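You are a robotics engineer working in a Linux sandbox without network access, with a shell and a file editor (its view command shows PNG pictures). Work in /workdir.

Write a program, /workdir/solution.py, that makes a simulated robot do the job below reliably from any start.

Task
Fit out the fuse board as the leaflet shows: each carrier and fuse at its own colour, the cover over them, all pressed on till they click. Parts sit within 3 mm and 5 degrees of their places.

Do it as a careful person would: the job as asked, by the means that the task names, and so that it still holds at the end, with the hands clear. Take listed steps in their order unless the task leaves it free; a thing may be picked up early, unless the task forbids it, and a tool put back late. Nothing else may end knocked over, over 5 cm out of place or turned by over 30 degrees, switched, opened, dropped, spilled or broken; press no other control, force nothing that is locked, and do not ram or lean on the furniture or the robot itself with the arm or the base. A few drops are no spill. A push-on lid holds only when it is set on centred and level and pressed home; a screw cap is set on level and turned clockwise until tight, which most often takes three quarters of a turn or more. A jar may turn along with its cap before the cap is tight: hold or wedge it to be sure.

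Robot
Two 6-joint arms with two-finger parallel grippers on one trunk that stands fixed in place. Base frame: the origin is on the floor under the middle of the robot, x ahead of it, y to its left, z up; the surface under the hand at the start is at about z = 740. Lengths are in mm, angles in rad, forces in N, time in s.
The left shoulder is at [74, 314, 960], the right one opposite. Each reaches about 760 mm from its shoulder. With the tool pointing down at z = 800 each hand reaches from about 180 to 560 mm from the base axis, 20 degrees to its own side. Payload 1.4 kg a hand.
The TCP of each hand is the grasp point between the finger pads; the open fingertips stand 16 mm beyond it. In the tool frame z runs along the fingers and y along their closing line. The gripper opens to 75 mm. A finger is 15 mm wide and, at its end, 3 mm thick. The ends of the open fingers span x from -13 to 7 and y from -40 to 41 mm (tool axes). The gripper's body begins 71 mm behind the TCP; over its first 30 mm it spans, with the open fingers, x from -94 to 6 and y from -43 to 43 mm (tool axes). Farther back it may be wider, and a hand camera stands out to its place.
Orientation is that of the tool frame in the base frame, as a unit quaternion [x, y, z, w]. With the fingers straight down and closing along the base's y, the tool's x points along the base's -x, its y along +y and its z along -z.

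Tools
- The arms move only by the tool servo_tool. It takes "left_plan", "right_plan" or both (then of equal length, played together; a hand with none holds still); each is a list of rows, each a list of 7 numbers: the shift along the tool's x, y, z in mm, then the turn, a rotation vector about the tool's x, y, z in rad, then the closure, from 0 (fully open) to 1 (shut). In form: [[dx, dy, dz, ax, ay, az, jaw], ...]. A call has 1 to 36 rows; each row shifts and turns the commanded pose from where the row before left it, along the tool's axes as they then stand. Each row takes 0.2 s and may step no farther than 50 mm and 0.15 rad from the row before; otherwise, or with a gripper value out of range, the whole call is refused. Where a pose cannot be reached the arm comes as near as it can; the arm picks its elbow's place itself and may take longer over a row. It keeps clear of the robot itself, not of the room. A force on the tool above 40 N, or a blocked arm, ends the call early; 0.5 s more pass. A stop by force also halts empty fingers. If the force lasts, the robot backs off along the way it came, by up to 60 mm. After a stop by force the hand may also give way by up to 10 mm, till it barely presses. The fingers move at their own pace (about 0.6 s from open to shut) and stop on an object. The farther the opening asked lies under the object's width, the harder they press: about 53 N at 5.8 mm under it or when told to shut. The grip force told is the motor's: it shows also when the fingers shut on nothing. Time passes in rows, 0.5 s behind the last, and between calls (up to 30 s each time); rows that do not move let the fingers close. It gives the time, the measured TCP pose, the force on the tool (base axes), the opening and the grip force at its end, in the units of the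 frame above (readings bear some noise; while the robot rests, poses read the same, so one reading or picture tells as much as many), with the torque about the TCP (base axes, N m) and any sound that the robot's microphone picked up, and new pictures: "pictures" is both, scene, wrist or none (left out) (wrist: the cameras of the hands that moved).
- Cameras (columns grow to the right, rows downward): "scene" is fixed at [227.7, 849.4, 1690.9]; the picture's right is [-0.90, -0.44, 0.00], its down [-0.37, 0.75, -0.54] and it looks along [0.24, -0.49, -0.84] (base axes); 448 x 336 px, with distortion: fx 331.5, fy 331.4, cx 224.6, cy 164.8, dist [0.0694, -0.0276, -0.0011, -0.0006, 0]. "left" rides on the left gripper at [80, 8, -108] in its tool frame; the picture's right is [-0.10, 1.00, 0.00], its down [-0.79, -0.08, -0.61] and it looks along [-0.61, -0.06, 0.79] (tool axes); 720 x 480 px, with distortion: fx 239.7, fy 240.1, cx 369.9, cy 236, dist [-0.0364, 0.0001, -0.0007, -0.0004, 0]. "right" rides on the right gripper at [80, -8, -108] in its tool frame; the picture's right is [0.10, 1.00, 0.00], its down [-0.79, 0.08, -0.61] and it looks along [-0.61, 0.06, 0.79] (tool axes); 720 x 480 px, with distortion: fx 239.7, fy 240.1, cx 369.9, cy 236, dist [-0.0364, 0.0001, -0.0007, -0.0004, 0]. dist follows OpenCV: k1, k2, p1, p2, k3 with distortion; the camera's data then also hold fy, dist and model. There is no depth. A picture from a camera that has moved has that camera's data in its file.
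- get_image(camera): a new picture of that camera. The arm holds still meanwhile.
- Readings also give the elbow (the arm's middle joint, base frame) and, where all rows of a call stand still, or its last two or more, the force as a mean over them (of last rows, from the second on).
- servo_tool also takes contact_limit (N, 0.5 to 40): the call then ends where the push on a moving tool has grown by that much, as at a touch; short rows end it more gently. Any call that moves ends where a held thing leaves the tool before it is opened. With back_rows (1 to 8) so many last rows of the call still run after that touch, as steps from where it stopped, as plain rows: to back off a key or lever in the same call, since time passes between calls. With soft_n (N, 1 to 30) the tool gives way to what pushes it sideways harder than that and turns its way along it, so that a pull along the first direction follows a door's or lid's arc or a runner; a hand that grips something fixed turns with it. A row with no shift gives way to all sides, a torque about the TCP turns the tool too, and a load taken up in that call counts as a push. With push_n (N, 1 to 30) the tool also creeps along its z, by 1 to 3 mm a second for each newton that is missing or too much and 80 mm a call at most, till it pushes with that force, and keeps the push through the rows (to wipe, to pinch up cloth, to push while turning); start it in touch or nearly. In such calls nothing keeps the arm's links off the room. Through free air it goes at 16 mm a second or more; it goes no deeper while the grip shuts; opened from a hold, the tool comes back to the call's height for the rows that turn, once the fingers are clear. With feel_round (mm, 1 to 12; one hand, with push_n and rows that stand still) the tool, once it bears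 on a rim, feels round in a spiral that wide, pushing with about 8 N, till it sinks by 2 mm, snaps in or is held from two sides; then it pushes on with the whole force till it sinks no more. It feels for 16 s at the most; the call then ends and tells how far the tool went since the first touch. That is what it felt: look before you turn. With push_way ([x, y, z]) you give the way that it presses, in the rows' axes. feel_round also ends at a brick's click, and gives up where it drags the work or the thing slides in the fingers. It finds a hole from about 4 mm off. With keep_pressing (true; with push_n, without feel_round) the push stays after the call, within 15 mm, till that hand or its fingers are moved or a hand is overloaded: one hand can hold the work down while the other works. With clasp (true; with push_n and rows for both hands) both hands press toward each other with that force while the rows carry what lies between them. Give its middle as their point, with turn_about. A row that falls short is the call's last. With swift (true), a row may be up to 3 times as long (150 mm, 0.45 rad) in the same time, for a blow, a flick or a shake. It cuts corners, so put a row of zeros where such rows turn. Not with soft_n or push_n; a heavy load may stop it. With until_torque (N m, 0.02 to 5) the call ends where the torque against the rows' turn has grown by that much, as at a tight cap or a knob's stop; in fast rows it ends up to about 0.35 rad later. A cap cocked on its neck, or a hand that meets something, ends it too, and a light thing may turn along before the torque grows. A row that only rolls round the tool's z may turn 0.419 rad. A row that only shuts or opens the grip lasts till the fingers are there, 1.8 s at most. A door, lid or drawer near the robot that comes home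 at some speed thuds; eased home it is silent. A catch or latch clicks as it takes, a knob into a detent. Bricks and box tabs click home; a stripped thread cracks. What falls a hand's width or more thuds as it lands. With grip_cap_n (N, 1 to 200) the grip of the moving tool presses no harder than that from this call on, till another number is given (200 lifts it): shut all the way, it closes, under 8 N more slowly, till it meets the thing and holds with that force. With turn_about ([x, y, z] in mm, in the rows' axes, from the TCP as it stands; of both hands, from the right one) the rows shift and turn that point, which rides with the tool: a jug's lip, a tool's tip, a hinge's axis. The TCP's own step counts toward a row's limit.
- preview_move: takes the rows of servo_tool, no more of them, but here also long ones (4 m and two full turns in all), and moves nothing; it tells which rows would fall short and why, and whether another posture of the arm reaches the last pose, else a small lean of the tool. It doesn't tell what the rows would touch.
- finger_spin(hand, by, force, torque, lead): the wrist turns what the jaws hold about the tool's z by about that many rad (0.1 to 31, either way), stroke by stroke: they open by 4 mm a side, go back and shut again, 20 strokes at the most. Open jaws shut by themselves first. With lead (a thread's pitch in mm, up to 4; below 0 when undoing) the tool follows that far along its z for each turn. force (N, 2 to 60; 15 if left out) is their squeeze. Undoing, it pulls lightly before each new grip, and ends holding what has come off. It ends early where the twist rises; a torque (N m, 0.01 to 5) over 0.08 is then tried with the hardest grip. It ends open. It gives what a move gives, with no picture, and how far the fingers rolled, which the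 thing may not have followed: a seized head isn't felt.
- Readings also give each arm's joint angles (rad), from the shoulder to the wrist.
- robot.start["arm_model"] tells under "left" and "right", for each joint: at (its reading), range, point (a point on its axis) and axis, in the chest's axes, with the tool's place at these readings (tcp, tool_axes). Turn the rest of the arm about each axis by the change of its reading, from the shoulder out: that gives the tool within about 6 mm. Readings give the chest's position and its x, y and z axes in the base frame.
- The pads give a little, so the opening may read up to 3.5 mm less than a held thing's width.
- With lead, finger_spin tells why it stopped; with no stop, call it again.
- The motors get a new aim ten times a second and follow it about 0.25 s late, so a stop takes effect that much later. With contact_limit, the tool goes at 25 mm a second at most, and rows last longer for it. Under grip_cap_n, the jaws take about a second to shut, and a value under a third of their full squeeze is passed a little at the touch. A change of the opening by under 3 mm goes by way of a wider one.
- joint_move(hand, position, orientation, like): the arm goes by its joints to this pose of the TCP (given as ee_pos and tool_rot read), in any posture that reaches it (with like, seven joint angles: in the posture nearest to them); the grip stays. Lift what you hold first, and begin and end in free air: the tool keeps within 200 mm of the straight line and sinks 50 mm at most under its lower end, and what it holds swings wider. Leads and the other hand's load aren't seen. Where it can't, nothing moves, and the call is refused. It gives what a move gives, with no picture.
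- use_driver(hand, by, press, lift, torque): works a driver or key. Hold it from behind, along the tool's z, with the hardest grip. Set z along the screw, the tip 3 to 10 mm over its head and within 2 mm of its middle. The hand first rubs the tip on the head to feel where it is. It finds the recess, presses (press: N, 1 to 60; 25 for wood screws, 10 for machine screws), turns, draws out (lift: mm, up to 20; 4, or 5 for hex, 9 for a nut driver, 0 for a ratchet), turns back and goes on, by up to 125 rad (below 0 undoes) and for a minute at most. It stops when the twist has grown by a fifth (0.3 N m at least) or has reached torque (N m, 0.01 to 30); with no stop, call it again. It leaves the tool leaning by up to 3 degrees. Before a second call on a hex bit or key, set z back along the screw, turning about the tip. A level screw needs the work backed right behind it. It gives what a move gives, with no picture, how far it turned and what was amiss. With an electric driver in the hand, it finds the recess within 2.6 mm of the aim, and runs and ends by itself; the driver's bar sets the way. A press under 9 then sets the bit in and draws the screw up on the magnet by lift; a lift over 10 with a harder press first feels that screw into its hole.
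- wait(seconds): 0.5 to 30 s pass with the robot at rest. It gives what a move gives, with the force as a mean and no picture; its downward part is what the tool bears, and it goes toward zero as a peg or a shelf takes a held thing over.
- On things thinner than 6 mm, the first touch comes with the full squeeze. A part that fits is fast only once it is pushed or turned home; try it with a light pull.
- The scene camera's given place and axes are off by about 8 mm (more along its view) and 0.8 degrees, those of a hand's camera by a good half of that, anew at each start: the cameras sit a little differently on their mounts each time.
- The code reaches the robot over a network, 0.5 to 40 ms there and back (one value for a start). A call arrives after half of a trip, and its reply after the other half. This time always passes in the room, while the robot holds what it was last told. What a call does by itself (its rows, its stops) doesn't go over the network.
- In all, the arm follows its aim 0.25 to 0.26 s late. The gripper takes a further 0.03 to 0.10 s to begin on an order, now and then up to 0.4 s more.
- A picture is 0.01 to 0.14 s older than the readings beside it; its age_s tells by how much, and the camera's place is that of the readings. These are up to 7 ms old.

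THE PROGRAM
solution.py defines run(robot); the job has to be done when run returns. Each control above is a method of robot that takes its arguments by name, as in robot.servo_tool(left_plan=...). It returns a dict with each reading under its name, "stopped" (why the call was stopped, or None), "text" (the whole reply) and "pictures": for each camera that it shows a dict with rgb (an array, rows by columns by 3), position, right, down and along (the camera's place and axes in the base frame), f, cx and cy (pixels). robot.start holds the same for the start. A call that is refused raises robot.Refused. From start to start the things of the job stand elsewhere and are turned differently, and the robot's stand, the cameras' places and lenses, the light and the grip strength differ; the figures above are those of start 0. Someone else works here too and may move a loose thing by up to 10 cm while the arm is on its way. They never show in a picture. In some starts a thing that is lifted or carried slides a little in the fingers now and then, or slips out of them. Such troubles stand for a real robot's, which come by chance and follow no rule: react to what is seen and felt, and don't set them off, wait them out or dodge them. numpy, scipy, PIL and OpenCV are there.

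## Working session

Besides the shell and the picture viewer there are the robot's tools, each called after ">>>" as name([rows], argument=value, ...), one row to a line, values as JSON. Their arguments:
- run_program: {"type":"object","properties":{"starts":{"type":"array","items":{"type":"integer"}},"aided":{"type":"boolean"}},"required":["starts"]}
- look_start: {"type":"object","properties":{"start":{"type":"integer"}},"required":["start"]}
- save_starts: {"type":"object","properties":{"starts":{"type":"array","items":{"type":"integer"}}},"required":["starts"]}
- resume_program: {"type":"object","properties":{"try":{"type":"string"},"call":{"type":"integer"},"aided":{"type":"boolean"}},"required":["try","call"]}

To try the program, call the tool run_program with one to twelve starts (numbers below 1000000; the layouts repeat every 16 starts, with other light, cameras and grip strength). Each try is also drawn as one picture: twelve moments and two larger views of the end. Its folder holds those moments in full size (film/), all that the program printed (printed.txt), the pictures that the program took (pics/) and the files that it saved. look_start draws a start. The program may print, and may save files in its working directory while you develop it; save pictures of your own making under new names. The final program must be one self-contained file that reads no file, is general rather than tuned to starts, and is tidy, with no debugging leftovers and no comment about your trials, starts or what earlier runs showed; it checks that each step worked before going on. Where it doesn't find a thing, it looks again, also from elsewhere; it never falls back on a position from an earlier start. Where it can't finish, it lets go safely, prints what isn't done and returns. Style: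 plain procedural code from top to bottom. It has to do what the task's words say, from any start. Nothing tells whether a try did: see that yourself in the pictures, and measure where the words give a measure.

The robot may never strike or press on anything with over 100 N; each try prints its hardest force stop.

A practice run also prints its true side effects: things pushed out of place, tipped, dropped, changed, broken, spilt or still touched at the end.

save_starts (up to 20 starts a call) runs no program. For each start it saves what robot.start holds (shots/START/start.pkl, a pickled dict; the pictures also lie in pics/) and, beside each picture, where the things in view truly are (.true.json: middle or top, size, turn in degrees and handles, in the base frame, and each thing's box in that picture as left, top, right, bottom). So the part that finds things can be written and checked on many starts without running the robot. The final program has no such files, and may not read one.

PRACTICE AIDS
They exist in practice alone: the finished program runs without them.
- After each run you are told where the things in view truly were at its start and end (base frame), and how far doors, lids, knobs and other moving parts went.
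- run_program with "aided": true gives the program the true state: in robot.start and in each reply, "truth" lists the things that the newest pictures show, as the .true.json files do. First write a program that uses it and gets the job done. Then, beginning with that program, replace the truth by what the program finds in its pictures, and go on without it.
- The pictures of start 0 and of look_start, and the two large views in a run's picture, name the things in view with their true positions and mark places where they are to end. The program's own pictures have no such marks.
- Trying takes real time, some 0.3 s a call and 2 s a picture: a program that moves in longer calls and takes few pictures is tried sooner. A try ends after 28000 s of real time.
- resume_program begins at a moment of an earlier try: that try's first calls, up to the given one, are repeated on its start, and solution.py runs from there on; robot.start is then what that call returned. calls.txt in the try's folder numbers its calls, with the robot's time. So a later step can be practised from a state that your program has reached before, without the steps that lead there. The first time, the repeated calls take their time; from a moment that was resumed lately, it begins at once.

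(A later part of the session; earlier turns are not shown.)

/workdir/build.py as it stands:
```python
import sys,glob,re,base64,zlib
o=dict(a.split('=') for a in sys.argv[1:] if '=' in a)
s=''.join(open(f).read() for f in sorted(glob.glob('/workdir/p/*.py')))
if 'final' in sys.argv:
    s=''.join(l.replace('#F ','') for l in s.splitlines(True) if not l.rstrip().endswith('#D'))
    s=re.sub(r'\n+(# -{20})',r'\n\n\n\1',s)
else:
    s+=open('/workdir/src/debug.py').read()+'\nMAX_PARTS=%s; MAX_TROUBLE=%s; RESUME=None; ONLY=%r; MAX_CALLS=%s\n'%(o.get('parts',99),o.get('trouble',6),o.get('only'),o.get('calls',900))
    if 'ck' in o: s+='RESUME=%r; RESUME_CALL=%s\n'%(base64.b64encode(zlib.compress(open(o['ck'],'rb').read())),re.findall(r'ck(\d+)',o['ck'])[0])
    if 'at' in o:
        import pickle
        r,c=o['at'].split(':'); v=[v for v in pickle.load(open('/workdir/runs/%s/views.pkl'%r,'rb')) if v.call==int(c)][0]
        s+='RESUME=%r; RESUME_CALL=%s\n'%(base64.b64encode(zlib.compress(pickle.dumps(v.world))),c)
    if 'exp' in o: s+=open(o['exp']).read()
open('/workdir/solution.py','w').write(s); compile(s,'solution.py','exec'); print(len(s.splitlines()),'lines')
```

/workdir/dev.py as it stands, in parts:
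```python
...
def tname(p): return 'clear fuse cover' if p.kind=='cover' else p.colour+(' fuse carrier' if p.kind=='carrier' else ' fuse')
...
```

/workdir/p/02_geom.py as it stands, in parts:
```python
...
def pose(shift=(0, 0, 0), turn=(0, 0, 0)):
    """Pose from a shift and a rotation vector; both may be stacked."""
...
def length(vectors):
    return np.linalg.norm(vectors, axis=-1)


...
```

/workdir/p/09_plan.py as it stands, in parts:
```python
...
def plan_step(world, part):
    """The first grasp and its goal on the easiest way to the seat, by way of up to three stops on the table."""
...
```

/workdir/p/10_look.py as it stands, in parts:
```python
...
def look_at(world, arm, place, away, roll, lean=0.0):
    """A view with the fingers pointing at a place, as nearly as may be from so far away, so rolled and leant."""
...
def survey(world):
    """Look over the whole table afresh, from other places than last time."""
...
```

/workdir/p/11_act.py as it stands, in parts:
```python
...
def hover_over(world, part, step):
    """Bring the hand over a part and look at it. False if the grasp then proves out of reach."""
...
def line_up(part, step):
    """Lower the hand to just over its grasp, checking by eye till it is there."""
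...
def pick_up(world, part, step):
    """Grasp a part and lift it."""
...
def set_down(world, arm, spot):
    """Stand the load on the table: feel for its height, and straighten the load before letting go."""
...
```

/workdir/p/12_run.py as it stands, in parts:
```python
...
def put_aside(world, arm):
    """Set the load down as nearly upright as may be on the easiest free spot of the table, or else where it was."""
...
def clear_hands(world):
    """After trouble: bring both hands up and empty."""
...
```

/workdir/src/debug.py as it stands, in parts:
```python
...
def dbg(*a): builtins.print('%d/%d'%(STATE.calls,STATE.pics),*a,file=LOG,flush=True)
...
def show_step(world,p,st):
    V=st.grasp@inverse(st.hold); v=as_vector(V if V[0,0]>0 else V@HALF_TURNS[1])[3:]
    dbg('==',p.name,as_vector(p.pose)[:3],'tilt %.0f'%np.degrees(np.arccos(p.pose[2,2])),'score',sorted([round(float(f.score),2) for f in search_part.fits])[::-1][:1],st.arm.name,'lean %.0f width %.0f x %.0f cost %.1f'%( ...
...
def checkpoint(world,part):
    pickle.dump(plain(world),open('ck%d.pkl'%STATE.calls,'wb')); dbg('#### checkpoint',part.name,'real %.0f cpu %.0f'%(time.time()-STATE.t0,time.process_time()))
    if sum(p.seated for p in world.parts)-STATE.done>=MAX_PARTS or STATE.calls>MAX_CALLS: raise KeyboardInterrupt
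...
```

```bash
cd /workdir && cat p/11_act.py p/12_run.py
```

```text
# ---------------------------------------------------------------- handling the parts

# Heights above its seat at which a part is lined up on its way down, and at which it first touches.
STAGES = {"carrier": (40, 21, 14), "fuse": (34, 14, 5.7), "cover": (72, 44, 27, 19)}
FOOT = {"carrier": -21, "fuse": 0, "cover": -30}
# Where to try next, along and across the pads, when a part will not go in where it is seen to fit.
SEARCH = {"carrier": [(0, 0), (2.2, 0), (-2.2, 0), (4.4, 0), (-4.4, 0), (0, 1.5), (0, -1.5)],
          "fuse": [(0, 0), (1.6, 0), (-1.6, 0), (3.2, 0), (-3.2, 0)],
          "cover": [(0, 0), (1.2, 0), (-1.2, 0), (0, 1.2), (0, -1.2)]}


def lowering(arm, depth):
    """The turn of the shoulder alone that lowers the fingers so far."""
    return np.eye(6)[1] * depth / -jacobian(arm, arm.q, apply(tool_at(arm, arm.q), [PAD])[0])[2, 1]


def hovering(arm, T, height):
    """The pose from which the shoulder alone lowers the tool to T."""
    return tool_at(arm, reachable(arm, T) - lowering(arm, height))


def touch_down(arm, T):
    """Lower the hand by the shoulder alone, softly, till it rests on something at about the height of T."""
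    step = lowering(arm, apply(tool_at(arm, arm.q) - T, [PAD])[0, 2] + 7)
    play(arm, [arm.q + lead(arm, arm.q, step) + share * step for share in (0, 0.25, 0.5, 0.75, 1, 1)])


def holding(arm):
    return arm.load is not None and arm.gap > max(arm.width - 4, 1)


def set_gap(arm, gap):
    play(arm, [arm.aim] * 5, gap=gap)


def rise(arm, height):
    """Draw the hand up and out; the shoulder alone makes up for the height that cannot be gained in a straight line."""
    start = tool_at(arm, arm.q)
    goal = backed(start, height, arm.jaw == 1)
    if slack(joints_for(arm, goal)) > -0.02:
        glide(arm, goal, 5)
    missing = height - (tool_at(arm, arm.q) - start)[2, 3]
    if missing > max(0.3 * height, 8):
        follow(arm, eased_path(arm, np.array([arm.q, arm.q - lowering(arm, missing)])))


def texture(view):
    """The fine changes of colour in a picture, whatever the light."""
    tone = np.diff(np.log(view.rgb + 30), axis=2)
    return cv2.GaussianBlur(tone, (0, 0), 0.8) - cv2.GaussianBlur(tone, (0, 0), 3)


def skin(view, part, T):
    """Points on those faces of a part that the view shows and that do not mirror their surroundings."""
    if part.kind == "fuse":
        return apply(T, grid((-19, 19), (-2.5, 2.6), 6.3, 0.5).reshape(-1, 3))
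    cube = np.random.default_rng(0).normal(size=(1500, 3))
    cube /= abs(cube).max(1, keepdims=True)
    boxes = part_boxes(part, T)
    points = np.vstack([apply(middle, cube[:int(25 * half.sum())] * (half + 0.01)) for middle, half in boxes])
    return points[in_sight(view, points, boxes)]


def fit_grip(arm, view):
    """Find by its outline how far along the load the fingers have closed, and keep the picture."""
    part = arm.load
    along = np.r_[unit(np.cross(tool_at(arm, arm.q)[2, :3], Y)), 0, 0, 0]
    axes = np.kron(np.eye(2), arm.grip[:3, :3])
    spread = axes.T @ (doubt((0.05, 0.5, 0.05), (0.003, 0.001, 0.006)) + 3 * np.outer(along, along)) @ axes
    if part.kind == "cover":
        spread += doubt(1, (0.003, 0.003, 0.02))
    fit = fit_part(view, part, tool_at(arm, arm.q) @ arm.grip, spread, 4)
    dbg('   grip share %.2f'%fit.share,'change',as_vector(inverse(tool_at(arm, arm.q)@arm.grip)@fit.pose)*DEG)  #D
    arm.grip_view = view
    if fit.share > 0.3:
        arm.grip = inverse(tool_at(arm, arm.q)) @ fit.pose
    return fit.share


def follow_cover(arm, view):
    """Follow by its knob how the cover slides down between the fingers, and by its outline how it swings and turns."""
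    tool = tool_at(arm, arm.q)
    slides = np.arange(-6, 19)
    grips = pose(np.outer(slides, unit(tool[2, :3] * [-1, 0, -1]))) @ arm.grip
    matches = likeness(view, KNOB, tool @ grips)
    if matches.max() > max(*matches[slides == 0] + 0.06, 0.5):
        dbg('   KNOB SLID',matches.argmax()-6,'%.2f %.2f'%(matches[6],matches.max()))  #D
        arm.grip = grips[matches.argmax()]
        if slides[matches.argmax()] > 8:
            raise Trouble("it has slid nearly out of the fingers")
    axes = np.kron(np.eye(2), arm.grip[:3, :3])
    swing = np.r_[np.cross(Y, arm.grip[:3, 3] - PAD), Y] @ axes
    loose = np.outer(swing, swing) * 0.03 ** 2 + doubt(0, (0, 0, 0.02)) + axes.T @ doubt((1, 0.2, 1), 0.002) @ axes
    kept = best = fit_part(view, arm.load, tool @ arm.grip, doubt(0.02, 0.0005), 1)
    for swung, turned in itertools.product((0, -0.06, 0.06, -0.13, 0.13), (0, -0.05, 0.05)):
        if best.share < 0.9:
            start = tool @ pose(PAD, Y * swung) @ pose(-PAD) @ arm.grip @ pose(turn=Z * turned)
            best = max(best, fit_part(view, arm.load, start, loose, 4), key=lambda fit: fit.share)
    if best.share > kept.share + 0.06:
        dbg('   SWING %.2f %.2f'%(kept.share,best.share),as_vector(inverse(tool@arm.grip)@best.pose)*DEG)  #D
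        arm.grip = inverse(tool) @ best.pose


def check_grip(arm, view):
    """Follow a load that slides down or turns between the fingers, by comparing it with the kept picture."""
    if not holding(arm):
        raise Trouble("it slipped out of the fingers")
    if arm.load.kind == "cover":
        return follow_cover(arm, view)
    kept, tool = arm.grip_view, tool_at(arm, arm.grip_view.q)
    slides = grid((-2, 13), (-4, 4.1), 0, 0.5).reshape(-1, 3)
    steady, down = length(slides).argmin(), unit(tool_at(arm, arm.q)[2, :3] * [-1, 0, -1])
    moves = pose(PAD + slides[:, :1] * down, slides[:, 1:2] * Y / 20) @ pose(-PAD)
    pixels = project(kept, apply(tool @ moves @ inverse(tool), skin(kept, arm.load, tool @ arm.grip)))
    now, before = sample(texture(view), pixels), sample(texture(kept), pixels[steady])
    matches = unit((now - now.mean(1, keepdims=True)).reshape(len(moves), -1)) @ unit((before - before.mean(0)).ravel())
    best = (matches - 0.13 * slides.any(1) - 0.02 * abs(slides[:, 1])).argmax()
    if best!=steady or matches[best]<.55: dbg('   SLIDE',slides[best][:2]*[1,57.3/20],'%.2f %.2f'%(matches[steady],matches[best]))  #D
    if matches[best] < 0.55:
        # The light has changed too much for a comparison, so the outline decides.
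        stayed, slid = (fit_part(view, arm.load, tool_at(arm, arm.q) @ move @ arm.grip, doubt(0.3, 0.003), 2).share
                        for move in moves[[steady, best]])
        dbg('   outline %.2f %.2f'%(stayed,slid))  #D
        if max(stayed, slid, matches[best]) < 0.33:
            raise Trouble("it has shifted between the fingers")
        arm.grip, arm.grip_view = moves[best if slid > stayed + 0.1 else steady] @ arm.grip, view
    elif best != steady:
        arm.grip, arm.grip_view = moves[best] @ arm.grip, view


def hover_over(world, part, step):
    """Bring the hand over a part and look at it. False if the grasp then proves out of reach."""
    arm = step.arm
    over = joints_for(arm, backed(part.pose @ step.grasp, LIFT))
    travel(world, arm, np.clip(over, LOWEST, HIGHEST), opening_for(step.width))
    view = look(arm)
    if max(track(view, part, 6, 14), track(view, part, 4)) < 0.25:
        raise Trouble("it is no longer where it was")
    return slack(joints_for(arm, part.pose @ step.grasp)) > -0.015


def line_up(part, step):
    """Lower the hand to just over its grasp, checking by eye till it is there."""
    arm = step.arm
    above = inverse(part.pose) @ backed(part.pose @ step.grasp, 22 if part.kind == "cover" else 15)
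    glide(arm, part.pose @ above)
    for reach, scope in ((5, 7), (4, 0), (4, 0)):
        if track(look(arm), part, reach, scope) < 0.05:
            raise Trouble("it is no longer where it was")
        if settle(arm, part.pose @ above, PAD, 1.5, rounds=1):
            break
        settle(arm, part.pose @ above, PAD, 1.0)


def draw_in(world, arm):
    """Draw a load that is pinched far out toward the shoulder, just clear of the table, as far as the way is free."""
    now = raised(tool_at(arm, arm.q), 5)
    inward = (arm.base - now)[:3, 3] * [1, 1, 0]
    way = pose(np.outer(np.arange(10, min(length(inward) - 580, 110), 10), unit(inward))) @ now
    balls = np.vstack([HAND, finger_balls(arm.gap), part_balls(arm.load, arm.grip)])
    steps = np.cumprod(room(way, balls, obstacles(world), floor=-50) > 10).sum()
    if steps:
        glide(arm, way[steps - 1], 5)


def pick_up(world, part, step):
    """Grasp a part and lift it."""
    arm, goal, square = step.arm, part.pose @ step.grasp, step.kind != "pinch"
    if part.kind == "fuse":
        glide(arm, hovering(arm, goal, 4), 4)
        touch_down(arm, goal)
        dbg('   touched at %.1f'%(apply(tool_at(arm, arm.q) - goal, [PAD])[0, 2]))  #D
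        goal = raised(goal, apply(tool_at(arm, arm.q) - goal, [PAD])[0, 2])
    else:
        glide(arm, goal, 4)
        settle(arm, goal, PAD, 1.3, height=0.9, rounds=4)
    before = tool_at(arm, arm.q)
    miss = as_vector(inverse(goal) @ before)
    note('at grasp %s'%(miss*DEG),arm)  #D
    set_gap(arm, 0)
    note('shut',arm)  #D
    ridden_up = apply(tool_at(arm, arm.q) - before, [PAD])[0, 2]
    if arm.gap < 1.2 or square and (ridden_up > 3.5 or not -4 < arm.gap - step.width < 2.5):
        raise Trouble("the fingers did not close on it squarely")
    arm.load, arm.width, arm.grip = part, arm.gap, inverse(step.hold @ pose(miss[:3] * [1, 0, 1], miss[3:] * Y))
    share = fit_grip(arm, look(arm))
    if not square:
        draw_in(world, arm)
    rise(arm, LIFT)
    if not holding(arm):
        raise Trouble("it slipped out of the fingers")
    if square:
        view = look(arm)
        check_grip(arm, view)
        if share < 0.6 and max(share, fit_grip(arm, view)) < 0.3:
            raise Trouble("it sits askew between the fingers")


def let_go(arm):
    """Open the fingers and take the hand up and away."""
    if arm.load:
        arm.load.pose, arm.load = tool_at(arm, arm.q) @ arm.grip, None
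    play(arm, [arm.q] * 2)
    T0=tool_at(arm,arm.q); tell=[true_tilt(arm,T0)]  #D
    for gap in (arm.gap + 4, opening_for(arm.gap)):
        set_gap(arm, gap)
        tell.append(true_tilt(arm,T0))  #D
    rise(arm, LIFT)
    dbg('   letgo',*tell,true_tilt(arm,T0))  #D


def set_down(world, arm, spot):
    """Stand the load on the table: feel for its height, and straighten the load before letting go."""
    goal = spot @ inverse(arm.grip)
    travel(world, arm, reachable(arm, raised(goal, LIFT)))
    glide(arm, hovering(arm, goal, 7))
    touch_down(arm, goal)
    dbg('   down',apply(tool_at(arm, arm.q) - goal, [PAD])[0],as_vector(inverse(spot)@tool_at(arm, arm.q)@arm.grip)[3:]*57.3)  #D
    goal[:3, 3] += apply(tool_at(arm, arm.q) - goal, [foot(arm)])[0]
    if arm.load.kind == "carrier" and spot[2, 2] > 0.99:
        glide(arm, raised(goal, 0.5))
        settle(arm, goal, foot(arm), 1.0, span=100, height=1, rounds=4)
        push(arm, foot(arm), 1.5)
    dbg('   straight',apply(tool_at(arm, arm.q) - goal, [foot(arm)])[0],as_vector(inverse(spot)@tool_at(arm, arm.q)@arm.grip)[3:]*57.3)  #D
    let_go(arm)


def reachable(arm, T):
    q = joints_for(arm, T)
    if slack(q) < -0.03:
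        raise Trouble("a pose is out of reach")
    return q


def sight_board(world, arm):
    """Where the board is for the hand, from a picture that also shows the load."""
    view = look(arm)
    check_grip(arm, view)
    boxes = seated_boxes(world) + part_boxes(arm.load, tool_at(arm, arm.q) @ arm.grip)[arm.load.kind == "cover":]
    fits = []
    for shift in sorted(grid((-10, 11), (-10, 11), 0, 5).reshape(-1, 3), key=length):
        if all(fit.share < 0.9 - 0.02 * length(shift) for fit in fits):
            fits.append(fit_board(view, pose(shift) @ world.board, doubt(4, 0.012), (10, 6, 4, 3, 2),
                                  [(T, half + 1) for T, half in boxes]))
    fit = max(fits, key=lambda fit: fit.share - 0.03 * (fit is not fits[0]))
    if fit.hits < 30 or fit.share < 0.55:
        raise Trouble("the board is no longer where it was")
    compare(world,arm,view,fit)  #D
    return fit.pose


def land(world, arm, landing):
    """Bring the load to just over a pose on the board, checking by eye till it is there, and lower it."""
    span, height = max(arm.load.half[0], 35), 5
    for _ in range(5):
        goal = sight_board(world, arm) @ landing @ inverse(arm.grip)
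        if settle(arm, hovering(arm, goal, height), foot(arm), 0.9, span, rounds=1):
            break
        arrived = settle(arm, hovering(arm, goal, height), foot(arm), 0.7, span, rounds=5)
        above = apply(tool_at(arm, arm.q) - goal, [foot(arm)])[0, 2]
        if not arrived and above > height + 4:
            # It rests on something on its way down, and has to be lined up above that.
            height = min(above + 5, 25)
            dbg('   CAUGHT',above)  #D
            glide(arm, hovering(arm, goal, height), 4)
    touch_down(arm, goal)


def foot(arm):
    """The middle of the load's underside, in the tool's frame."""
    return apply(arm.grip, [FOOT[arm.load.kind] * Z])[0]


def offset_from(world, arm, place):
    """How far the load's foot is seen to be from where it is at a pose on the board."""
    wanted = sight_board(world, arm) @ place @ inverse(arm.grip)
    return (apply(tool_at(arm, arm.q), [foot(arm)]) - apply(wanted, [foot(arm)]))[0]


def press_home(world, arm, seat):
    """Press the load till it clicks. If a carrier is nearly home but does not, take hold of it higher up."""
    clicks = arm.clicks
    for attempt in range(2):
        for force in (19, 27):
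            if arm.clicks == clicks:
                raised_side = np.clip(slopes(arm) * 500, -20, 20) * [1, 0.4] * (arm.load.kind == "carrier")
                push(arm, foot(arm) + arm.grip[:3, :2] @ raised_side, force)
        if arm.clicks > clicks or attempt or arm.load.kind != "carrier" or offset_from(world, arm, seat)[2] > 4:
            return
        held = tool_at(arm, arm.q) @ arm.grip
        set_gap(arm, arm.width + 7)
        settle(arm, raised(held @ inverse(arm.grip), 2), PAD, 1.0, height=1, rounds=3)
        set_gap(arm, 0)
        arm.grip[::2, 3] = (inverse(tool_at(arm, arm.q)) @ held)[::2, 3]
        fit_grip(arm, look(arm))


def depth_error(arm, sunk):
    """How much nearer to the camera a load is than was thought, if it seems to have sunk so far into what it rests on."""
    sight = unit(arm.mount[:3, 3] - arm.grip[:3, 3])
    steepness = tool_at(arm, arm.q)[2, :3] @ sight
    return sight * np.clip(sunk * steepness / (steepness ** 2 + 0.03), -10, 10) * (arm.load.kind != "cover")


def learn_from_miss(arm, sunk):
    """Correct the grip after a landing that failed. False if there is nothing to learn."""
    if arm.load.kind == "fuse" and abs(slopes(arm)[0]) > 0.03:
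        # The raised end has come down on the carrier's end stop.
        error = arm.grip[:3, 0] * 1.3 * np.sign(slopes(arm)[0])
    else:
        error = depth_error(arm, sunk) * (0.7 < abs(sunk) < 10)
    dbg('   learn',error)  #D
    arm.grip[:3, 3] += error
    return error.any()


def slopes(arm):
    """How steeply the load rises along and across."""
    return (tool_at(arm, arm.q) @ arm.grip)[2, :2]


def try_seat(world, arm, seat, shift):
    """Land the load so far beside its seat, and press it on if it has gone in.

    Gives how much lower than foreseen it came to rest, whether it landed where it was meant to and whether it went in.
    """
    part, clicks = arm.load, arm.clicks
    landing = pose(shift + Z * STAGES[part.kind][-1]) @ seat
    land(world, arm, landing)
    if part.kind != "fuse":
        push(arm, foot(arm), 7)
    if arm.clicks > clicks:
        return 0, True, True
    miss = offset_from(world, arm, landing)
    sunk, centred = -miss[2], length((miss + tool_at(arm, arm.q)[:3, :3] @ depth_error(arm, -miss[2]))[:2]) < 1.1
    dbg('landed',miss,'centred'*bool(centred),shift,slopes(arm)*57.3)  #D
    if part.kind == "carrier":
        entered = sunk > 3.5
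        if not entered:
            push(arm, foot(arm), 17)
            entered = arm.clicks == clicks and offset_from(world, arm, landing)[2] < miss[2] - 1.8
    elif part.kind == "fuse":
        entered = sunk > 3.5 or centred and abs(sunk) < 1.8
    else:
        entered = sunk - abs(slopes(arm)) @ part.half[:2] > 2 or centred and abs(sunk) < 1.8
    if entered:
        press_home(world, arm, seat)
    return sunk, centred, entered


def seat_load(world, arm, seat):
    """Line the load up over its seat and press it on till it clicks, seeking about where it will not go in."""
    part, clicks = arm.load, arm.clicks
    first, *stages, touch = STAGES[part.kind]
    STATE.seat=seat  #D
    travel(world, arm, reachable(arm, raised(world.board @ seat @ inverse(arm.grip), first)))
    across = unit((seat @ inverse(arm.grip))[:3, 1] * [1, 1, 0])
    shifts = itertools.cycle(SEARCH[part.kind] @ np.array([np.cross(across, Z), across]))
    shift, jams = next(shifts), 0
    for _ in range(8):
        for height in stages:
            glide(arm, raised(sight_board(world, arm) @ seat @ inverse(arm.grip), height), 4)
        sunk, centred, entered = try_seat(world, arm, seat, shift)
        if arm.clicks > clicks:
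            dbg('seated')  #D
            part.seated = True
            let_go(arm)
            return move_board(world, world.board)
        # A load that twice seems to go in but does not click has only been misjudged in its height.
        jams += entered
        if not learn_from_miss(arm, 0 if entered and jams % 2 else sunk) and centred:
            shift = next(shifts)
        stages = stages[-1:]
        rise(arm, seat[2, 3] + touch + 14 - (tool_at(arm, arm.q) @ arm.grip)[2, 3])
    raise Trouble("it did not click home")


# ---------------------------------------------------------------- the job

def put_aside(world, arm):
    """Set the load down as nearly upright as may be on the easiest free spot of the table, or else where it was."""
    held = tool_at(arm, arm.q) @ arm.grip
    slants = np.outer(np.linspace(0, 1, 5), as_vector(inverse(levelled(held, 0)) @ held)[3:])[:, None]
    drops = np.array([0, 12, 30]).reshape(-1, 1, 1)
    spots, costs = free_spots(world, arm.load, arm.load.rests[:1])
    spots = raised(spots @ pose(turn=slants), drops)
    costs = costs + drops / 3 + 4 * length(slants) + length(spots[..., :3, 3] - held[:3, 3]) / 500
    costs += abs(length(spots[..., :2, 3] - arm.base[:2, 3]) - 430) / 150
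    costs += strain(arm, spots @ inverse(arm.grip), obstacles(world), np.full(costs.shape, arm.width - 6), slanted=True)
    dbg('   aside',costs.min().round(1),np.unravel_index(costs.argmin(),costs.shape)[:2]*np.ones(2),spots.reshape(-1, 4, 4)[costs.argmin(),:3,3])  #D
    set_down(world, arm, spots.reshape(-1, 4, 4)[costs.argmin()] if np.isfinite(costs).any() else arm.load.pose)


def clear_hands(world):
    """After trouble: bring both hands up and empty."""
    for arm in world.arms:
        if holding(arm):
            rise(arm, max(STAGES[arm.load.kind][0] + 10, LIFT))
            put_aside(world, arm)
        elif not arm.parked:
            let_go(arm)


def reach_for(world, part, planner):
    """Plan what to do with a part and line the hand up for it."""
    inspect(world, part)
    for _ in range(3):
        step = planner(world, part)
        show_step(world,part,step)  #D
        part.tried.append(step.hold)
        if hover_over(world, part, step):
            line_up(part, step)
            return step
    raise Trouble("it is out of reach")


def bring_to_seat(world, part):
    """Bring one part to its seat, looking afresh whenever something goes wrong."""
    misses = 0
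    for _ in range(10):
        try:
            if world.troubled:
                clear_hands(world)
                survey(world)
            world.troubled = False
            checkpoint(world,part)  #D
            misses += 1
            step = reach_for(world, part, plan_step if misses % 3 else plan_pinch)
            pick_up(world, part, step)
            misses = 0
            if step.kind == "seat":
                seat_load(world, step.arm, step.target)
            elif step.kind == "relay":
                set_down(world, step.arm, step.target)
            else:
                put_aside(world, step.arm)
            part.tried.pop()
        except (Trouble, ValueError) as trouble:
            print(f"{part.name}: {trouble}; looking again")
            on_trouble(world,part,trouble)  #D
            world.troubled = True
        if part.seated:
            return


def fit_out(world, kind):
    """Seat all parts of one kind, the farthest seats first; one that will not go on is tried again after the rest."""
    parts = sorted((part for part in world.parts if part.kind == kind),
                   key=lambda part: -min(length((world.board @ part.seat - arm.base)[:3, 3]) for arm in world.arms))
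    parts=only(parts)  #D
    for part in parts * 3:
        if not part.seated:
            bring_to_seat(world, part)
    if not all(part.seated for part in parts):
        raise Trouble(f"a {kind} could not be seated")


def run(robot):
    world = SimpleNamespace(arms=[new_arm(robot, "left", 1), new_arm(robot, "right", -1)],
                            parts=[*map(new_carrier, range(4)), *map(new_fuse, range(4)), new_cover()],
                            board=None, leaflet=[], holders=[], surveys=0, troubled=False)
    try:
        world=restore(world,robot)  #D
        if world.board is None:  #D
            get_bearings(world)  #D
        #F get_bearings(world)
        for kind in ("carrier", "fuse", "cover"):
            fit_out(world, kind)
    except (Trouble, ValueError, robot.Refused) as trouble:
        print(f"Giving up: {trouble}. Not seated:", ", ".join(part.name for part in world.parts if not part.seated))
    for _ in range(3):
        try:
            clear_hands(world)
            for arm in world.arms:
                park(world, arm)
            return
        except (Trouble, ValueError, robot.Refused) as trouble:
            print(f"While taking the hands away: {trouble}")
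```

```bash
cd /workdir && cat src/debug.py; cat dev.py; cat seg.sh; cat t88.py; cat t39.py; ls runs | tail -50
```

```text
import builtins,pickle,base64,time,copy,traceback,zlib
np.set_printoptions(suppress=True,precision=1,linewidth=220)
LOG=open('dev.txt','w'); DEG=np.array([1,1,1,57.3,57.3,57.3]); STATE=SimpleNamespace(calls=0,pics=0,views=[],world=None,t0=time.time(),done=0)
def dbg(*a): builtins.print('%d/%d'%(STATE.calls,STATE.pics),*a,file=LOG,flush=True)
def note(tag,arm):
    r=arm.reply; dbg(tag,'pad',apply(tool_at(arm,arm.q),[PAD])[0],'F',r[arm.name+'_wrist_force'],'gap',arm.gap,r['stopped'] or '',r.get('heard') or '',[l[:230] for l in r['text'].split('\n') if not l.startswith(('left_','right_','left joints','right joints','chest','time_s','heard'))] or '')
def tname(p): return 'clear fuse cover' if p.kind=='cover' else p.colour+(' fuse carrier' if p.kind=='carrier' else ' fuse')
def compare(world,arm,view,fit):
    seat=STATE.seat; p=arm.load; S=fit.pose@levelled(seat,seat[2,3]); P=tool_at(arm,arm.q)@arm.grip
    e=np.r_[(inverse(S)@P)[:3,3],as_vector(inverse(fit.pose@seat)@P)[3:]]*DEG; t={t['name']:t for t in arm.reply.get('truth',[])}; s=''
    if tname(p) in t and 'slate fuse board' in t:
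        b=t['slate fuse board']; B=pose([*b['centre'][:2],740],Z*np.radians(b['yaw']))@pose(Y*9.5)@levelled(seat,seat[2,3]); x=t[tname(p)]
        s='true %s yaw %.0f tilt %s'%(apply(inverse(B),[x['centre']])[0]-13*Z*(p.kind=='cover'),(x['yaw']-b['yaw']+90)%180-90,x['tilt'])
    dbg('  off seat',e,s,'board %d %.2f'%(fit.hits,fit.share),fit.pose[:3,3]-world.board[:3,3])
def true_tilt(arm,T0):
    t=[t for t in arm.reply.get('truth',[]) if 'fuse carrier' in t['name'] and length(np.array(t['centre'])-740*Z-T0[:3,3])<60]
    return '%s/%d'%(t[0]['tilt'],t[0]['centre'][2]-740) if t else '-'
def show_step(world,p,st):
    V=st.grasp@inverse(st.hold); v=as_vector(V if V[0,0]>0 else V@HALF_TURNS[1])[3:]
    dbg('==',p.name,as_vector(p.pose)[:3],'tilt %.0f'%np.degrees(np.arccos(p.pose[2,2])),'score',sorted([round(float(f.score),2) for f in search_part.fits])[::-1][:1],st.arm.name,'lean %.0f width %.0f x %.0f cost %.1f'%(np.degrees(np.arcsin(-st.hold[2,0])),st.width,apply(st.hold,[PAD])[0,0],new_step.info[0]),v if length(v)>.01 else '','seat roll %.0f'%np.degrees(np.arccos(st.target[2,2])) if st.kind=='seat' else st.target[:3,3] if st.kind=='relay' else st.kind.upper(),new_step.info[1],'TUMBLED'*p.tumbled,'Q',np.round(joints_for(st.arm,p.pose@st.grasp),2).tolist())
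def on_trouble(world,p,t):
    dbg('!!',p.name,t,[a.reply['stopped'] for a in world.arms]); STATE.troubles=getattr(STATE,'troubles',0)+1
    if STATE.troubles>MAX_TROUBLE: raise KeyboardInterrupt
def plain(world):
    w=copy.copy(world); w.parts=[SimpleNamespace(pose=p.pose,seated=p.seated,tumbled=p.tumbled) for p in world.parts]
    w.holders=[SimpleNamespace(pose=h.pose,half=h.half) for h in world.holders]
    w.arms=[SimpleNamespace(**{**vars(a),'robot':None,'reply':None,'grip_view':getattr(getattr(a,'grip_view',None),'pic',None),'load':None if a.load is None else [p is a.load for p in world.parts].index(True)}) for a in world.arms]
    return copy.deepcopy(w)
def revive(w,robot=None):
    parts=[*map(new_carrier,range(4)),*map(new_fuse,range(4)),new_cover()]
    for p,s in zip(parts,w.parts): vars(p).update(vars(s))
    w.parts=parts
    for a in w.arms:
        a.adrift=False; a.robot=robot; a.load=None if a.load is None else parts[a.load]
        if robot: a.reply=robot.start
    return w
def checkpoint(world,part):
    pickle.dump(plain(world),open('ck%d.pkl'%STATE.calls,'wb')); dbg('#### checkpoint',part.name,'real %.0f cpu %.0f'%(time.time()-STATE.t0,time.process_time()))
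    if sum(p.seated for p in world.parts)-STATE.done>=MAX_PARTS or STATE.calls>MAX_CALLS: raise KeyboardInterrupt
def only(parts): return [p for p in parts if not ONLY or p.colour[0]+p.kind[:2] in ONLY.split(',') or p.kind in ONLY.split(',')]
def restore(world,robot):
    if RESUME: world=revive(pickle.loads(zlib.decompress(base64.b64decode(RESUME))),robot); STATE.calls=RESUME_CALL
    STATE.world=world; STATE.done=sum(p.seated for p in world.parts); world.troubled=False
    for a in world.arms:
        if a.load: a.grip_view=new_view(a,robot.start['pictures'][a.name])
    return world
_new_view=new_view
def new_view(arm,picture):
    v=_new_view(arm,picture); x=SimpleNamespace(**{**vars(v),'rgb':None,'arm':arm.name}); x.pic=v.pic=STATE.pics; x.call=STATE.calls
    x.where=[f.name for f in traceback.extract_stack()][-3]; x.truth=arm.reply.get('truth'); x.world=plain(STATE.world); STATE.views.append(x); return v
class Counted:
    def __init__(s,r): s.r=r; s.start=r.start; s.Refused=r.Refused
    def __getattr__(s,n):
        def f(**kw):
            r=getattr(s.r,n)(**kw); STATE.calls+=1; STATE.pics+=bool(r.get('pictures'))
            if r.get('stopped') or r.get('heard'): dbg('   >>',n,(r.get('stopped') or '')[:150],r.get('heard') or '')
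            return r
        return f
_run=run
def run(robot):
    try: _run(Counted(robot))
    except KeyboardInterrupt: pass
    except Exception: dbg(traceback.format_exc()[-900:]); builtins.print(traceback.format_exc()[-150:])
    finally: pickle.dump(STATE.views,open('views.pkl','wb')); dbg('end real %.0f cpu %.0f'%(time.time()-STATE.t0,time.process_time()))
import glob,pickle,sys,os
for f in sorted(glob.glob('/workdir/p/0*.py'))+sorted(glob.glob('/workdir/p/1*.py')): exec(compile(open(f).read(),f,'exec'))
np.set_printoptions(suppress=True,precision=2,linewidth=220)
LOGS=sorted(glob.glob('runs/022*/log.pkl')+glob.glob('runs/014*/log.pkl'),key=lambda f:int(f.split('start')[1].split('/')[0]))
def load(f):
    st,log=pickle.load(open(f,'rb')); robot=SimpleNamespace(start=st)
    arms={'left':new_arm(robot,'left',1),'right':new_arm(robot,'right',-1)}; V=[]
    for i,e in enumerate(log):
        if e['r'].get('pictures'):
            a=arms[e['h']]; take_readings(a,e['r']); v=new_view(a,e['r']['pictures'][e['h']]); v.tag=e['tag']; v.i=i; v.lead=e['qs'][-1]-a.q
            v.truth={t['name']:t for t in e['r'].get('truth',[])}; V.append(v)
    return arms,V
def sheet(ims,cols,name='v/a.png'):
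    ims=list(ims)
    while len(ims)%cols: ims.append(ims[0]*0)
    cv2.imwrite(name,np.vstack([np.hstack(ims[i:i+cols]) for i in range(0,len(ims),cols)])[...,::-1])
def crop(v,c,r,size=360,pts=(),text='',img=None):
    s=size/(2*r); M=np.array([[s,0,size/2-s*c[0]],[0,s,size/2-s*c[1]]]); im=cv2.warpAffine(np.uint8(np.clip(v.rgb,0,255)) if img is None else img,M,(size,size),flags=cv2.INTER_CUBIC)
    for P,col in zip(pts,[(255,0,255),(0,255,255),(255,255,255)]):
        for u in np.reshape(P,(-1,2)): cv2.circle(im,tuple(np.int32((M@np.r_[u,1])*8)),8,col,-1,cv2.LINE_AA,3)
    cv2.putText(im,text,(3,13),0,.45,(255,0,255),1); return im
def ready(f):
    "calibrated views; truth mapped into the calibrated frame"
    arms,V=load(f); c='cal/'+f.split('/')[1]+'.pkl'; os.makedirs('cal',exist_ok=True); w=SimpleNamespace(arms=list(arms.values()))
    for a in w.arms:
        calibrate_camera(a,[v for v in V if v.tag=='survey' and v.arm is a])
        for v in V:
            if v.arm is a and v.tag!='survey': v.rgb*=a.balance
    if not os.path.exists(c):
        W=[]
        for v in V:
            v.camera=tool_at(v.arm,v.q)@v.arm.mount
            if v.tag in('survey','board'):
                fit=search_board(v)
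                if fit: v.board=inverse(v.camera)@fit.pose; v.spread=fit.spread; W.append(v)
        calibrate(w,W); print(f,len(W),np.sqrt((w.misses[28:]**2).mean()).round(2),[(a.zero*1000).round() for a in w.arms])
        pickle.dump((w.board,[(a.base,a.zero,a.mount) for a in w.arms]),open(c,'wb'))
    w.board,A=pickle.load(open(c,'rb'))
    for a,(b,z,m) in zip(w.arms,A): a.base,a.zero,a.mount=b,z,m
    t=[v.truth['slate fuse board'] for v in V if 'slate fuse board' in v.truth][0]
    w.G=w.board@inverse(pose([*t['centre'][:2],0],Z*np.radians(t['yaw']))@pose(Y*9.5))
    for v in V:
        v.camera=tool_at(v.arm,v.q)@v.arm.mount; v.clear=None
        v.true={n:w.G@pose(np.array(t['centre'])-740*Z,Z*np.radians(t['yaw'])) for n,t in v.truth.items()}
    return w,V
def tname(p): return 'clear fuse cover' if p.kind=='cover' else p.colour+(' fuse carrier' if p.kind=='carrier' else ' fuse')
def scene(f):
    w,V=ready(f); U=[v for v in V if v.tag in('survey',)]; w.holders=[]; w.table=find_table(U); w.leaflet=find_leaflet(w.arms,U); find_holders(w,U)
    w.parts=[*map(new_carrier,range(4)),*map(new_fuse,range(4)),new_cover()]
    return w,V,U
def dbg(*a): print(*a)
DEG=np.array([1,1,1,57.3,57.3,57.3])
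def views_of(run):
    run=glob.glob('/workdir/runs/'+run)[0]; V=pickle.load(open(run+'/views.pkl','rb')); files=[f for f in sorted(glob.glob(run+"/pics/*.png"),key=lambda f:int(os.path.basename(f).split("_")[0])) if not os.path.basename(f).startswith('000')]
    for v in V: v.file=files[v.pic-1+len(files)-V[-1].pic]
    return {v.pic:v for v in V}
def open_view(v):
    if v.rgb is not None: return v
    w=v.world; parts=[*map(new_carrier,range(4)),*map(new_fuse,range(4)),new_cover()]
    for p,s in zip(parts,w.parts): vars(p).update(vars(s))
    w.parts=parts
    for a in w.arms: a.load=None if a.load is None else parts[a.load]
    v.arm=[a for a in w.arms if a.name==v.arm][0]; v.rgb=cv2.imread(v.file)[...,::-1]*v.arm.balance; v.true={t['name']:t for t in v.truth or []}
    return v
def outline_px(v,p,T): return project(v,apply(T,part_outline(p,(inverse(T)@v.camera)[:3,3])[0]))
if os.path.exists('/workdir/v/a.png'): os.remove('/workdir/v/a.png')
def revive(w):
    parts=[*map(new_carrier,range(4)),*map(new_fuse,range(4)),new_cover()]
    for p,s in zip(parts,w.parts): vars(p).update(vars(s))
    w.parts=parts
    for a in w.arms: a.load=None if a.load is None else parts[a.load]
    return w
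#!/bin/bash
# seg.sh RUN FROM TO [n]
if [ -n "$4" ]; then cat runs/$1/dev.txt; else grep -v "nudge\|####" runs/$1/dev.txt; fi | awk -F/ -v a=$2 -v b=$3 '$1>=a && $1<=b' | sed 's/  */ /g; s/\[ /[/g' | cut -c1-${W:-170}
import glob,cv2,sys,numpy as np,os
F=[f for f in sorted(glob.glob('runs/%s/pics/*.png'%sys.argv[1]),key=lambda f:int(os.path.basename(f).split('_')[0])) if not os.path.basename(f).startswith('000')]; a,b,n=map(int,sys.argv[2:5]); ims=[]
for i in np.linspace(a,min(b,len(F)-1),n).astype(int):
    im=cv2.resize(cv2.imread(F[i])[70:330,230:490],(200,200),interpolation=cv2.INTER_AREA); cv2.putText(im,os.path.basename(F[i]),(3,13),0,.45,(255,0,255),1); ims.append(im)
while len(ims)%7: ims.append(ims[0]*0)
cv2.imwrite('v/a.png',np.vstack([np.hstack(ims[i:i+7]) for i in range(0,len(ims),7)])); print(len(F))
from dev import *
if os.path.exists('v/a.png'): os.remove('v/a.png')
ims=[]; size=int(sys.argv[1]); R=float(sys.argv[2])
for arg in sys.argv[3:]:
    r,ii=arg.split(':'); V=views_of(r); K=sorted(V)
    for i in ii.split(','):
        i=min(K,key=lambda k:abs(k-int(i)-.1)); v=open_view(V[i]); a=v.arm; n=open_view(V[K[min(K.index(i)+1,len(K)-1)]])
        pad=apply(tool_at(a,v.q),[PAD*(11 if v.where=='look_at' else 1)])[0]
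        if a.load is None:
            k=min(range(9),key=lambda k:1e9 if v.world.parts[k].pose is None else length(v.world.parts[k].pose[:3,3]-pad)); p=v.world.parts[k]; T=p.pose if n.world.parts[k].pose is None else n.world.parts[k].pose
        else: p=a.load; T=tool_at(a,v.q)@(n.arm.grip if n.arm.load else a.grip)
        ims+=[crop(v,project(v,T[:3,3]),R,size,[outline_px(v,p,T)],text='%s %d %s'%(r[-2:],i,v.where))]
sheet(ims,1400//size)
049_start140
049_start141
049_start142
049_start143
050_start131
051_start131
052_start131
053_start145
053_start146
053_start147
053_start149
053_start157
053_start158
054_start147
055_start147
056_start147
057_start147
058_start147
059_start160
059_start163
059_start164
059_start166
059_start169
059_start170
059_start171
059_start179
060_start176
060_start177
060_start178
060_start181
060_start183
060_start184
060_start186
060_start188
060_start189
060_start190
060_start191
060_start195
061_start200
061_start201
061_start202
061_start203
061_start204
061_start205
061_start206
061_start207
061_start208
061_start209
061_start210
061_start211
```

```bash
cd /workdir && cat runs/061_start202/printed.txt | head -30; sed -n 285,312p runs/061_start202/calls.txt | cut -c1-200; ls runs/061_start202/pics | tr '\n' ' ' | cut -c1-3000
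```

```text
yellow carrier: it is no longer where it was; looking again
yellow carrier: the fingers did not close on it squarely; looking again
yellow carrier: it did not click home; looking again
yellow carrier: it did not click home; looking again
yellow carrier: it did not click home; looking again
yellow carrier: it did not click home; looking again
285 663.5 s servo_tool
286 666.5 s servo_tool
287 667.2 s servo_tool
288 670.4 s servo_tool
289 671.1 s servo_tool
290 673.2 s servo_tool
291 674.0 s servo_tool
292 675.9 s servo_tool
293 676.7 s servo_tool
294 678.0 s servo_tool
295 679.1 s servo_tool
296 679.9 s servo_tool
297 681.8 s servo_tool
298 684.7 s servo_tool
299 685.5 s servo_tool
300 688.8 s servo_tool
301 689.5 s servo_tool
302 691.6 s servo_tool
303 692.4 s servo_tool
304 694.3 s servo_tool
305 695.0 s servo_tool
306 695.8 s servo_tool
307 697.2 s servo_tool
308 698.0 s servo_tool
309 698.7 s servo_tool
310 700.7 s servo_tool
311 703.6 s servo_tool
312 704.4 s servo_tool
000_left.json 000_left.png 000_right.json 000_right.png 000_scene.json 000_scene.png 006_left.json 006_left.png 009_left.json 009_left.png 011_left.json 011_left.png 014_left.json 014_left.png 018_right.json 018_right.png 021_right.json 021_right.png 022_right.json 022_right.png 024_right.json 024_right.png 028_right.json 028_right.png 031_right.json 031_right.png 034_right.json 034_right.png 037_right.json 037_right.png 041_left.json 041_left.png 044_left.json 044_left.png 047_left.json 047_left.png 050_left.json 050_left.png 054_left.json 054_left.png 058_left.json 058_left.png 061_left.json 061_left.png 063_left.json 063_left.png 068_left.json 068_left.png 070_left.json 070_left.png 071_left.json 071_left.png 090_left.json 090_left.png 092_left.json 092_left.png 095_left.json 095_left.png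 097_left.json 097_left.png 1004_left.json 1004_left.png 1006_left.json 1006_left.png 100_left.json 100_left.png 1015_left.json 1015_left.png 1017_left.json 1017_left.png 1020_left.json 1020_left.png 1022_left.json 1022_left.png 1025_left.json 1025_left.png 1031_left.json 1031_left.png 1033_left.json 1033_left.png 103_left.json 103_left.png 1050_left.json 1050_left.png 1052_left.json 1052_left.png 1054_left.json 1054_left.png 1056_left.json 1056_left.png 1059_left.json 1059_left.png 105_left.json 105_left.png 1061_left.json 1061_left.png 1066_left.json 1066_left.png 1068_left.json 1068_left.png 1069_left.json 1069_left.png 1071_left.json 1071_left.png 1073_left.json 1073_left.png 1078_left.json 1078_left.png 107_left.json 107_left.png 1081_left.json 1081_left.png 1082_left.json 1082_left.png 1084_left.json 1084_left.png 1086_left.json 1086_left.png 1088_left.json 1088_left.png 1093_left.json 1093_left.png 1096_left.json 1096_left.png 1099_left.json 1099_left.png 1101_left.json 1101_left.png 1103_left.json 1103_left.png 1110_left.json 1110_left.png 1113_left.json 1113_left.png 1116_left.json 1116_left.png 1123_left.json 1123_left.png 1125_left.json 1125_left.png 1127_left.json 1127_left.png 1129_left.json 1129_left.png 1135_left.json 1135_left.png 1140_left.json 1140_left.png 1141_left.json 1141_left.png 1144_left.json 1144_left.png 1146_left.json 1146_left.png 1149_left.json 1149_left.png 114_left.json 114_left.png 1151_left.json 1151_left.png 1156_left.json 1156_left.png 1158_left.json 1158_left.png 1162_left.json 1162_left.png 1169_left.json 1169_left.png 1171_left.json 1171_left.png 1173_left.json 1173_left.png 1174_left.json 1174_left.png 1176_left.json 1176_left.png 1178_left.json 1178_left.png 1179_left.json 1179_left.png 1183_left.json 1183_left.png 1185_left.json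 1185_left.png 1187_left.json 1187_left.png 1189_left.json 1189_left.png 118_left.json 118_left.png 1192_left.json 1192_left.png 1194_left.json 1194_left.png 1196_left.json 1196_left.png 1197_left.json 1197_left.png 1204_left.json 1204_left.png 1206_left.json 1206_left.png 1208_left.json 1208_left.png 1210_left.json 1210_left.png 1213_left.json 1213_left.png 1214_left.json 1214_left.png 1218_le
```

```bash
cd /workdir && cat > src/exp_flip.py <<'EOF'

_inspect=inspect
def fit_out(world,kind):
    if kind!='carrier': return
    P=[p for p in world.parts if p.kind=='carrier']
    near=lambda p:min(length((p.pose-a.base)[:2,3]) for a in world.arms) if p.pose is not None else 1e9
    order=[P[1]]+sorted([P[0],P[2],P[3]],key=near)[:1]
    for p in order:
        for k in range(5):
            try:
                if world.troubled: clear_hands(world); survey(world)
                world.troubled=False
                _inspect(world,p)
                arm=[a for a in world.arms if not a.parked][0]
                t=[t for t in arm.reply['truth'] if t['name']==tname(p)][0]
                dbg('TRUE',t['tilt'],'est',np.degrees(np.arccos(p.pose[2,2])))
                if t['tilt']>165:
                    place=p.pose[:3,3].copy()
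                    for a in world.arms:
                        if length((place-a.base[:3,3])[:2])<620:
                            for roll in (-1.5,-0.8,0.8,1.5): look_at(world,a,place,100,roll)
                    break
                p.pose=p.pose@pose(turn=X*np.pi)
                for _ in range(3):
                    step=plan_step(world,p); show_step(world,p,step)
                    if hover_over(world,p,step): break
                line_up(p,step); pick_up(world,p,step)
                if step.kind=='relay': set_down(world,step.arm,step.target)
                else: put_aside(world,step.arm)
            except Trouble as e:
                dbg('!!',e); world.troubled=True
    clear_hands(world); survey(world); checkpoint(world,P[1])
    raise KeyboardInterrupt
EOF
python3 build.py exp=src/exp_flip.py; python3 - <<'EOF'
import cv2,numpy as np
ims=[cv2.resize(cv2.imread('/workdir/runs/061_start202/pics/%d_left.png'%i)[20:260,220:500],None,fx=2.4,fy=2.4,interpolation=cv2.INTER_CUBIC) for i in (304,307)]
cv2.imwrite('/workdir/v/a.png',np.hstack(ims))
EOF
```

```text
1912 lines
```

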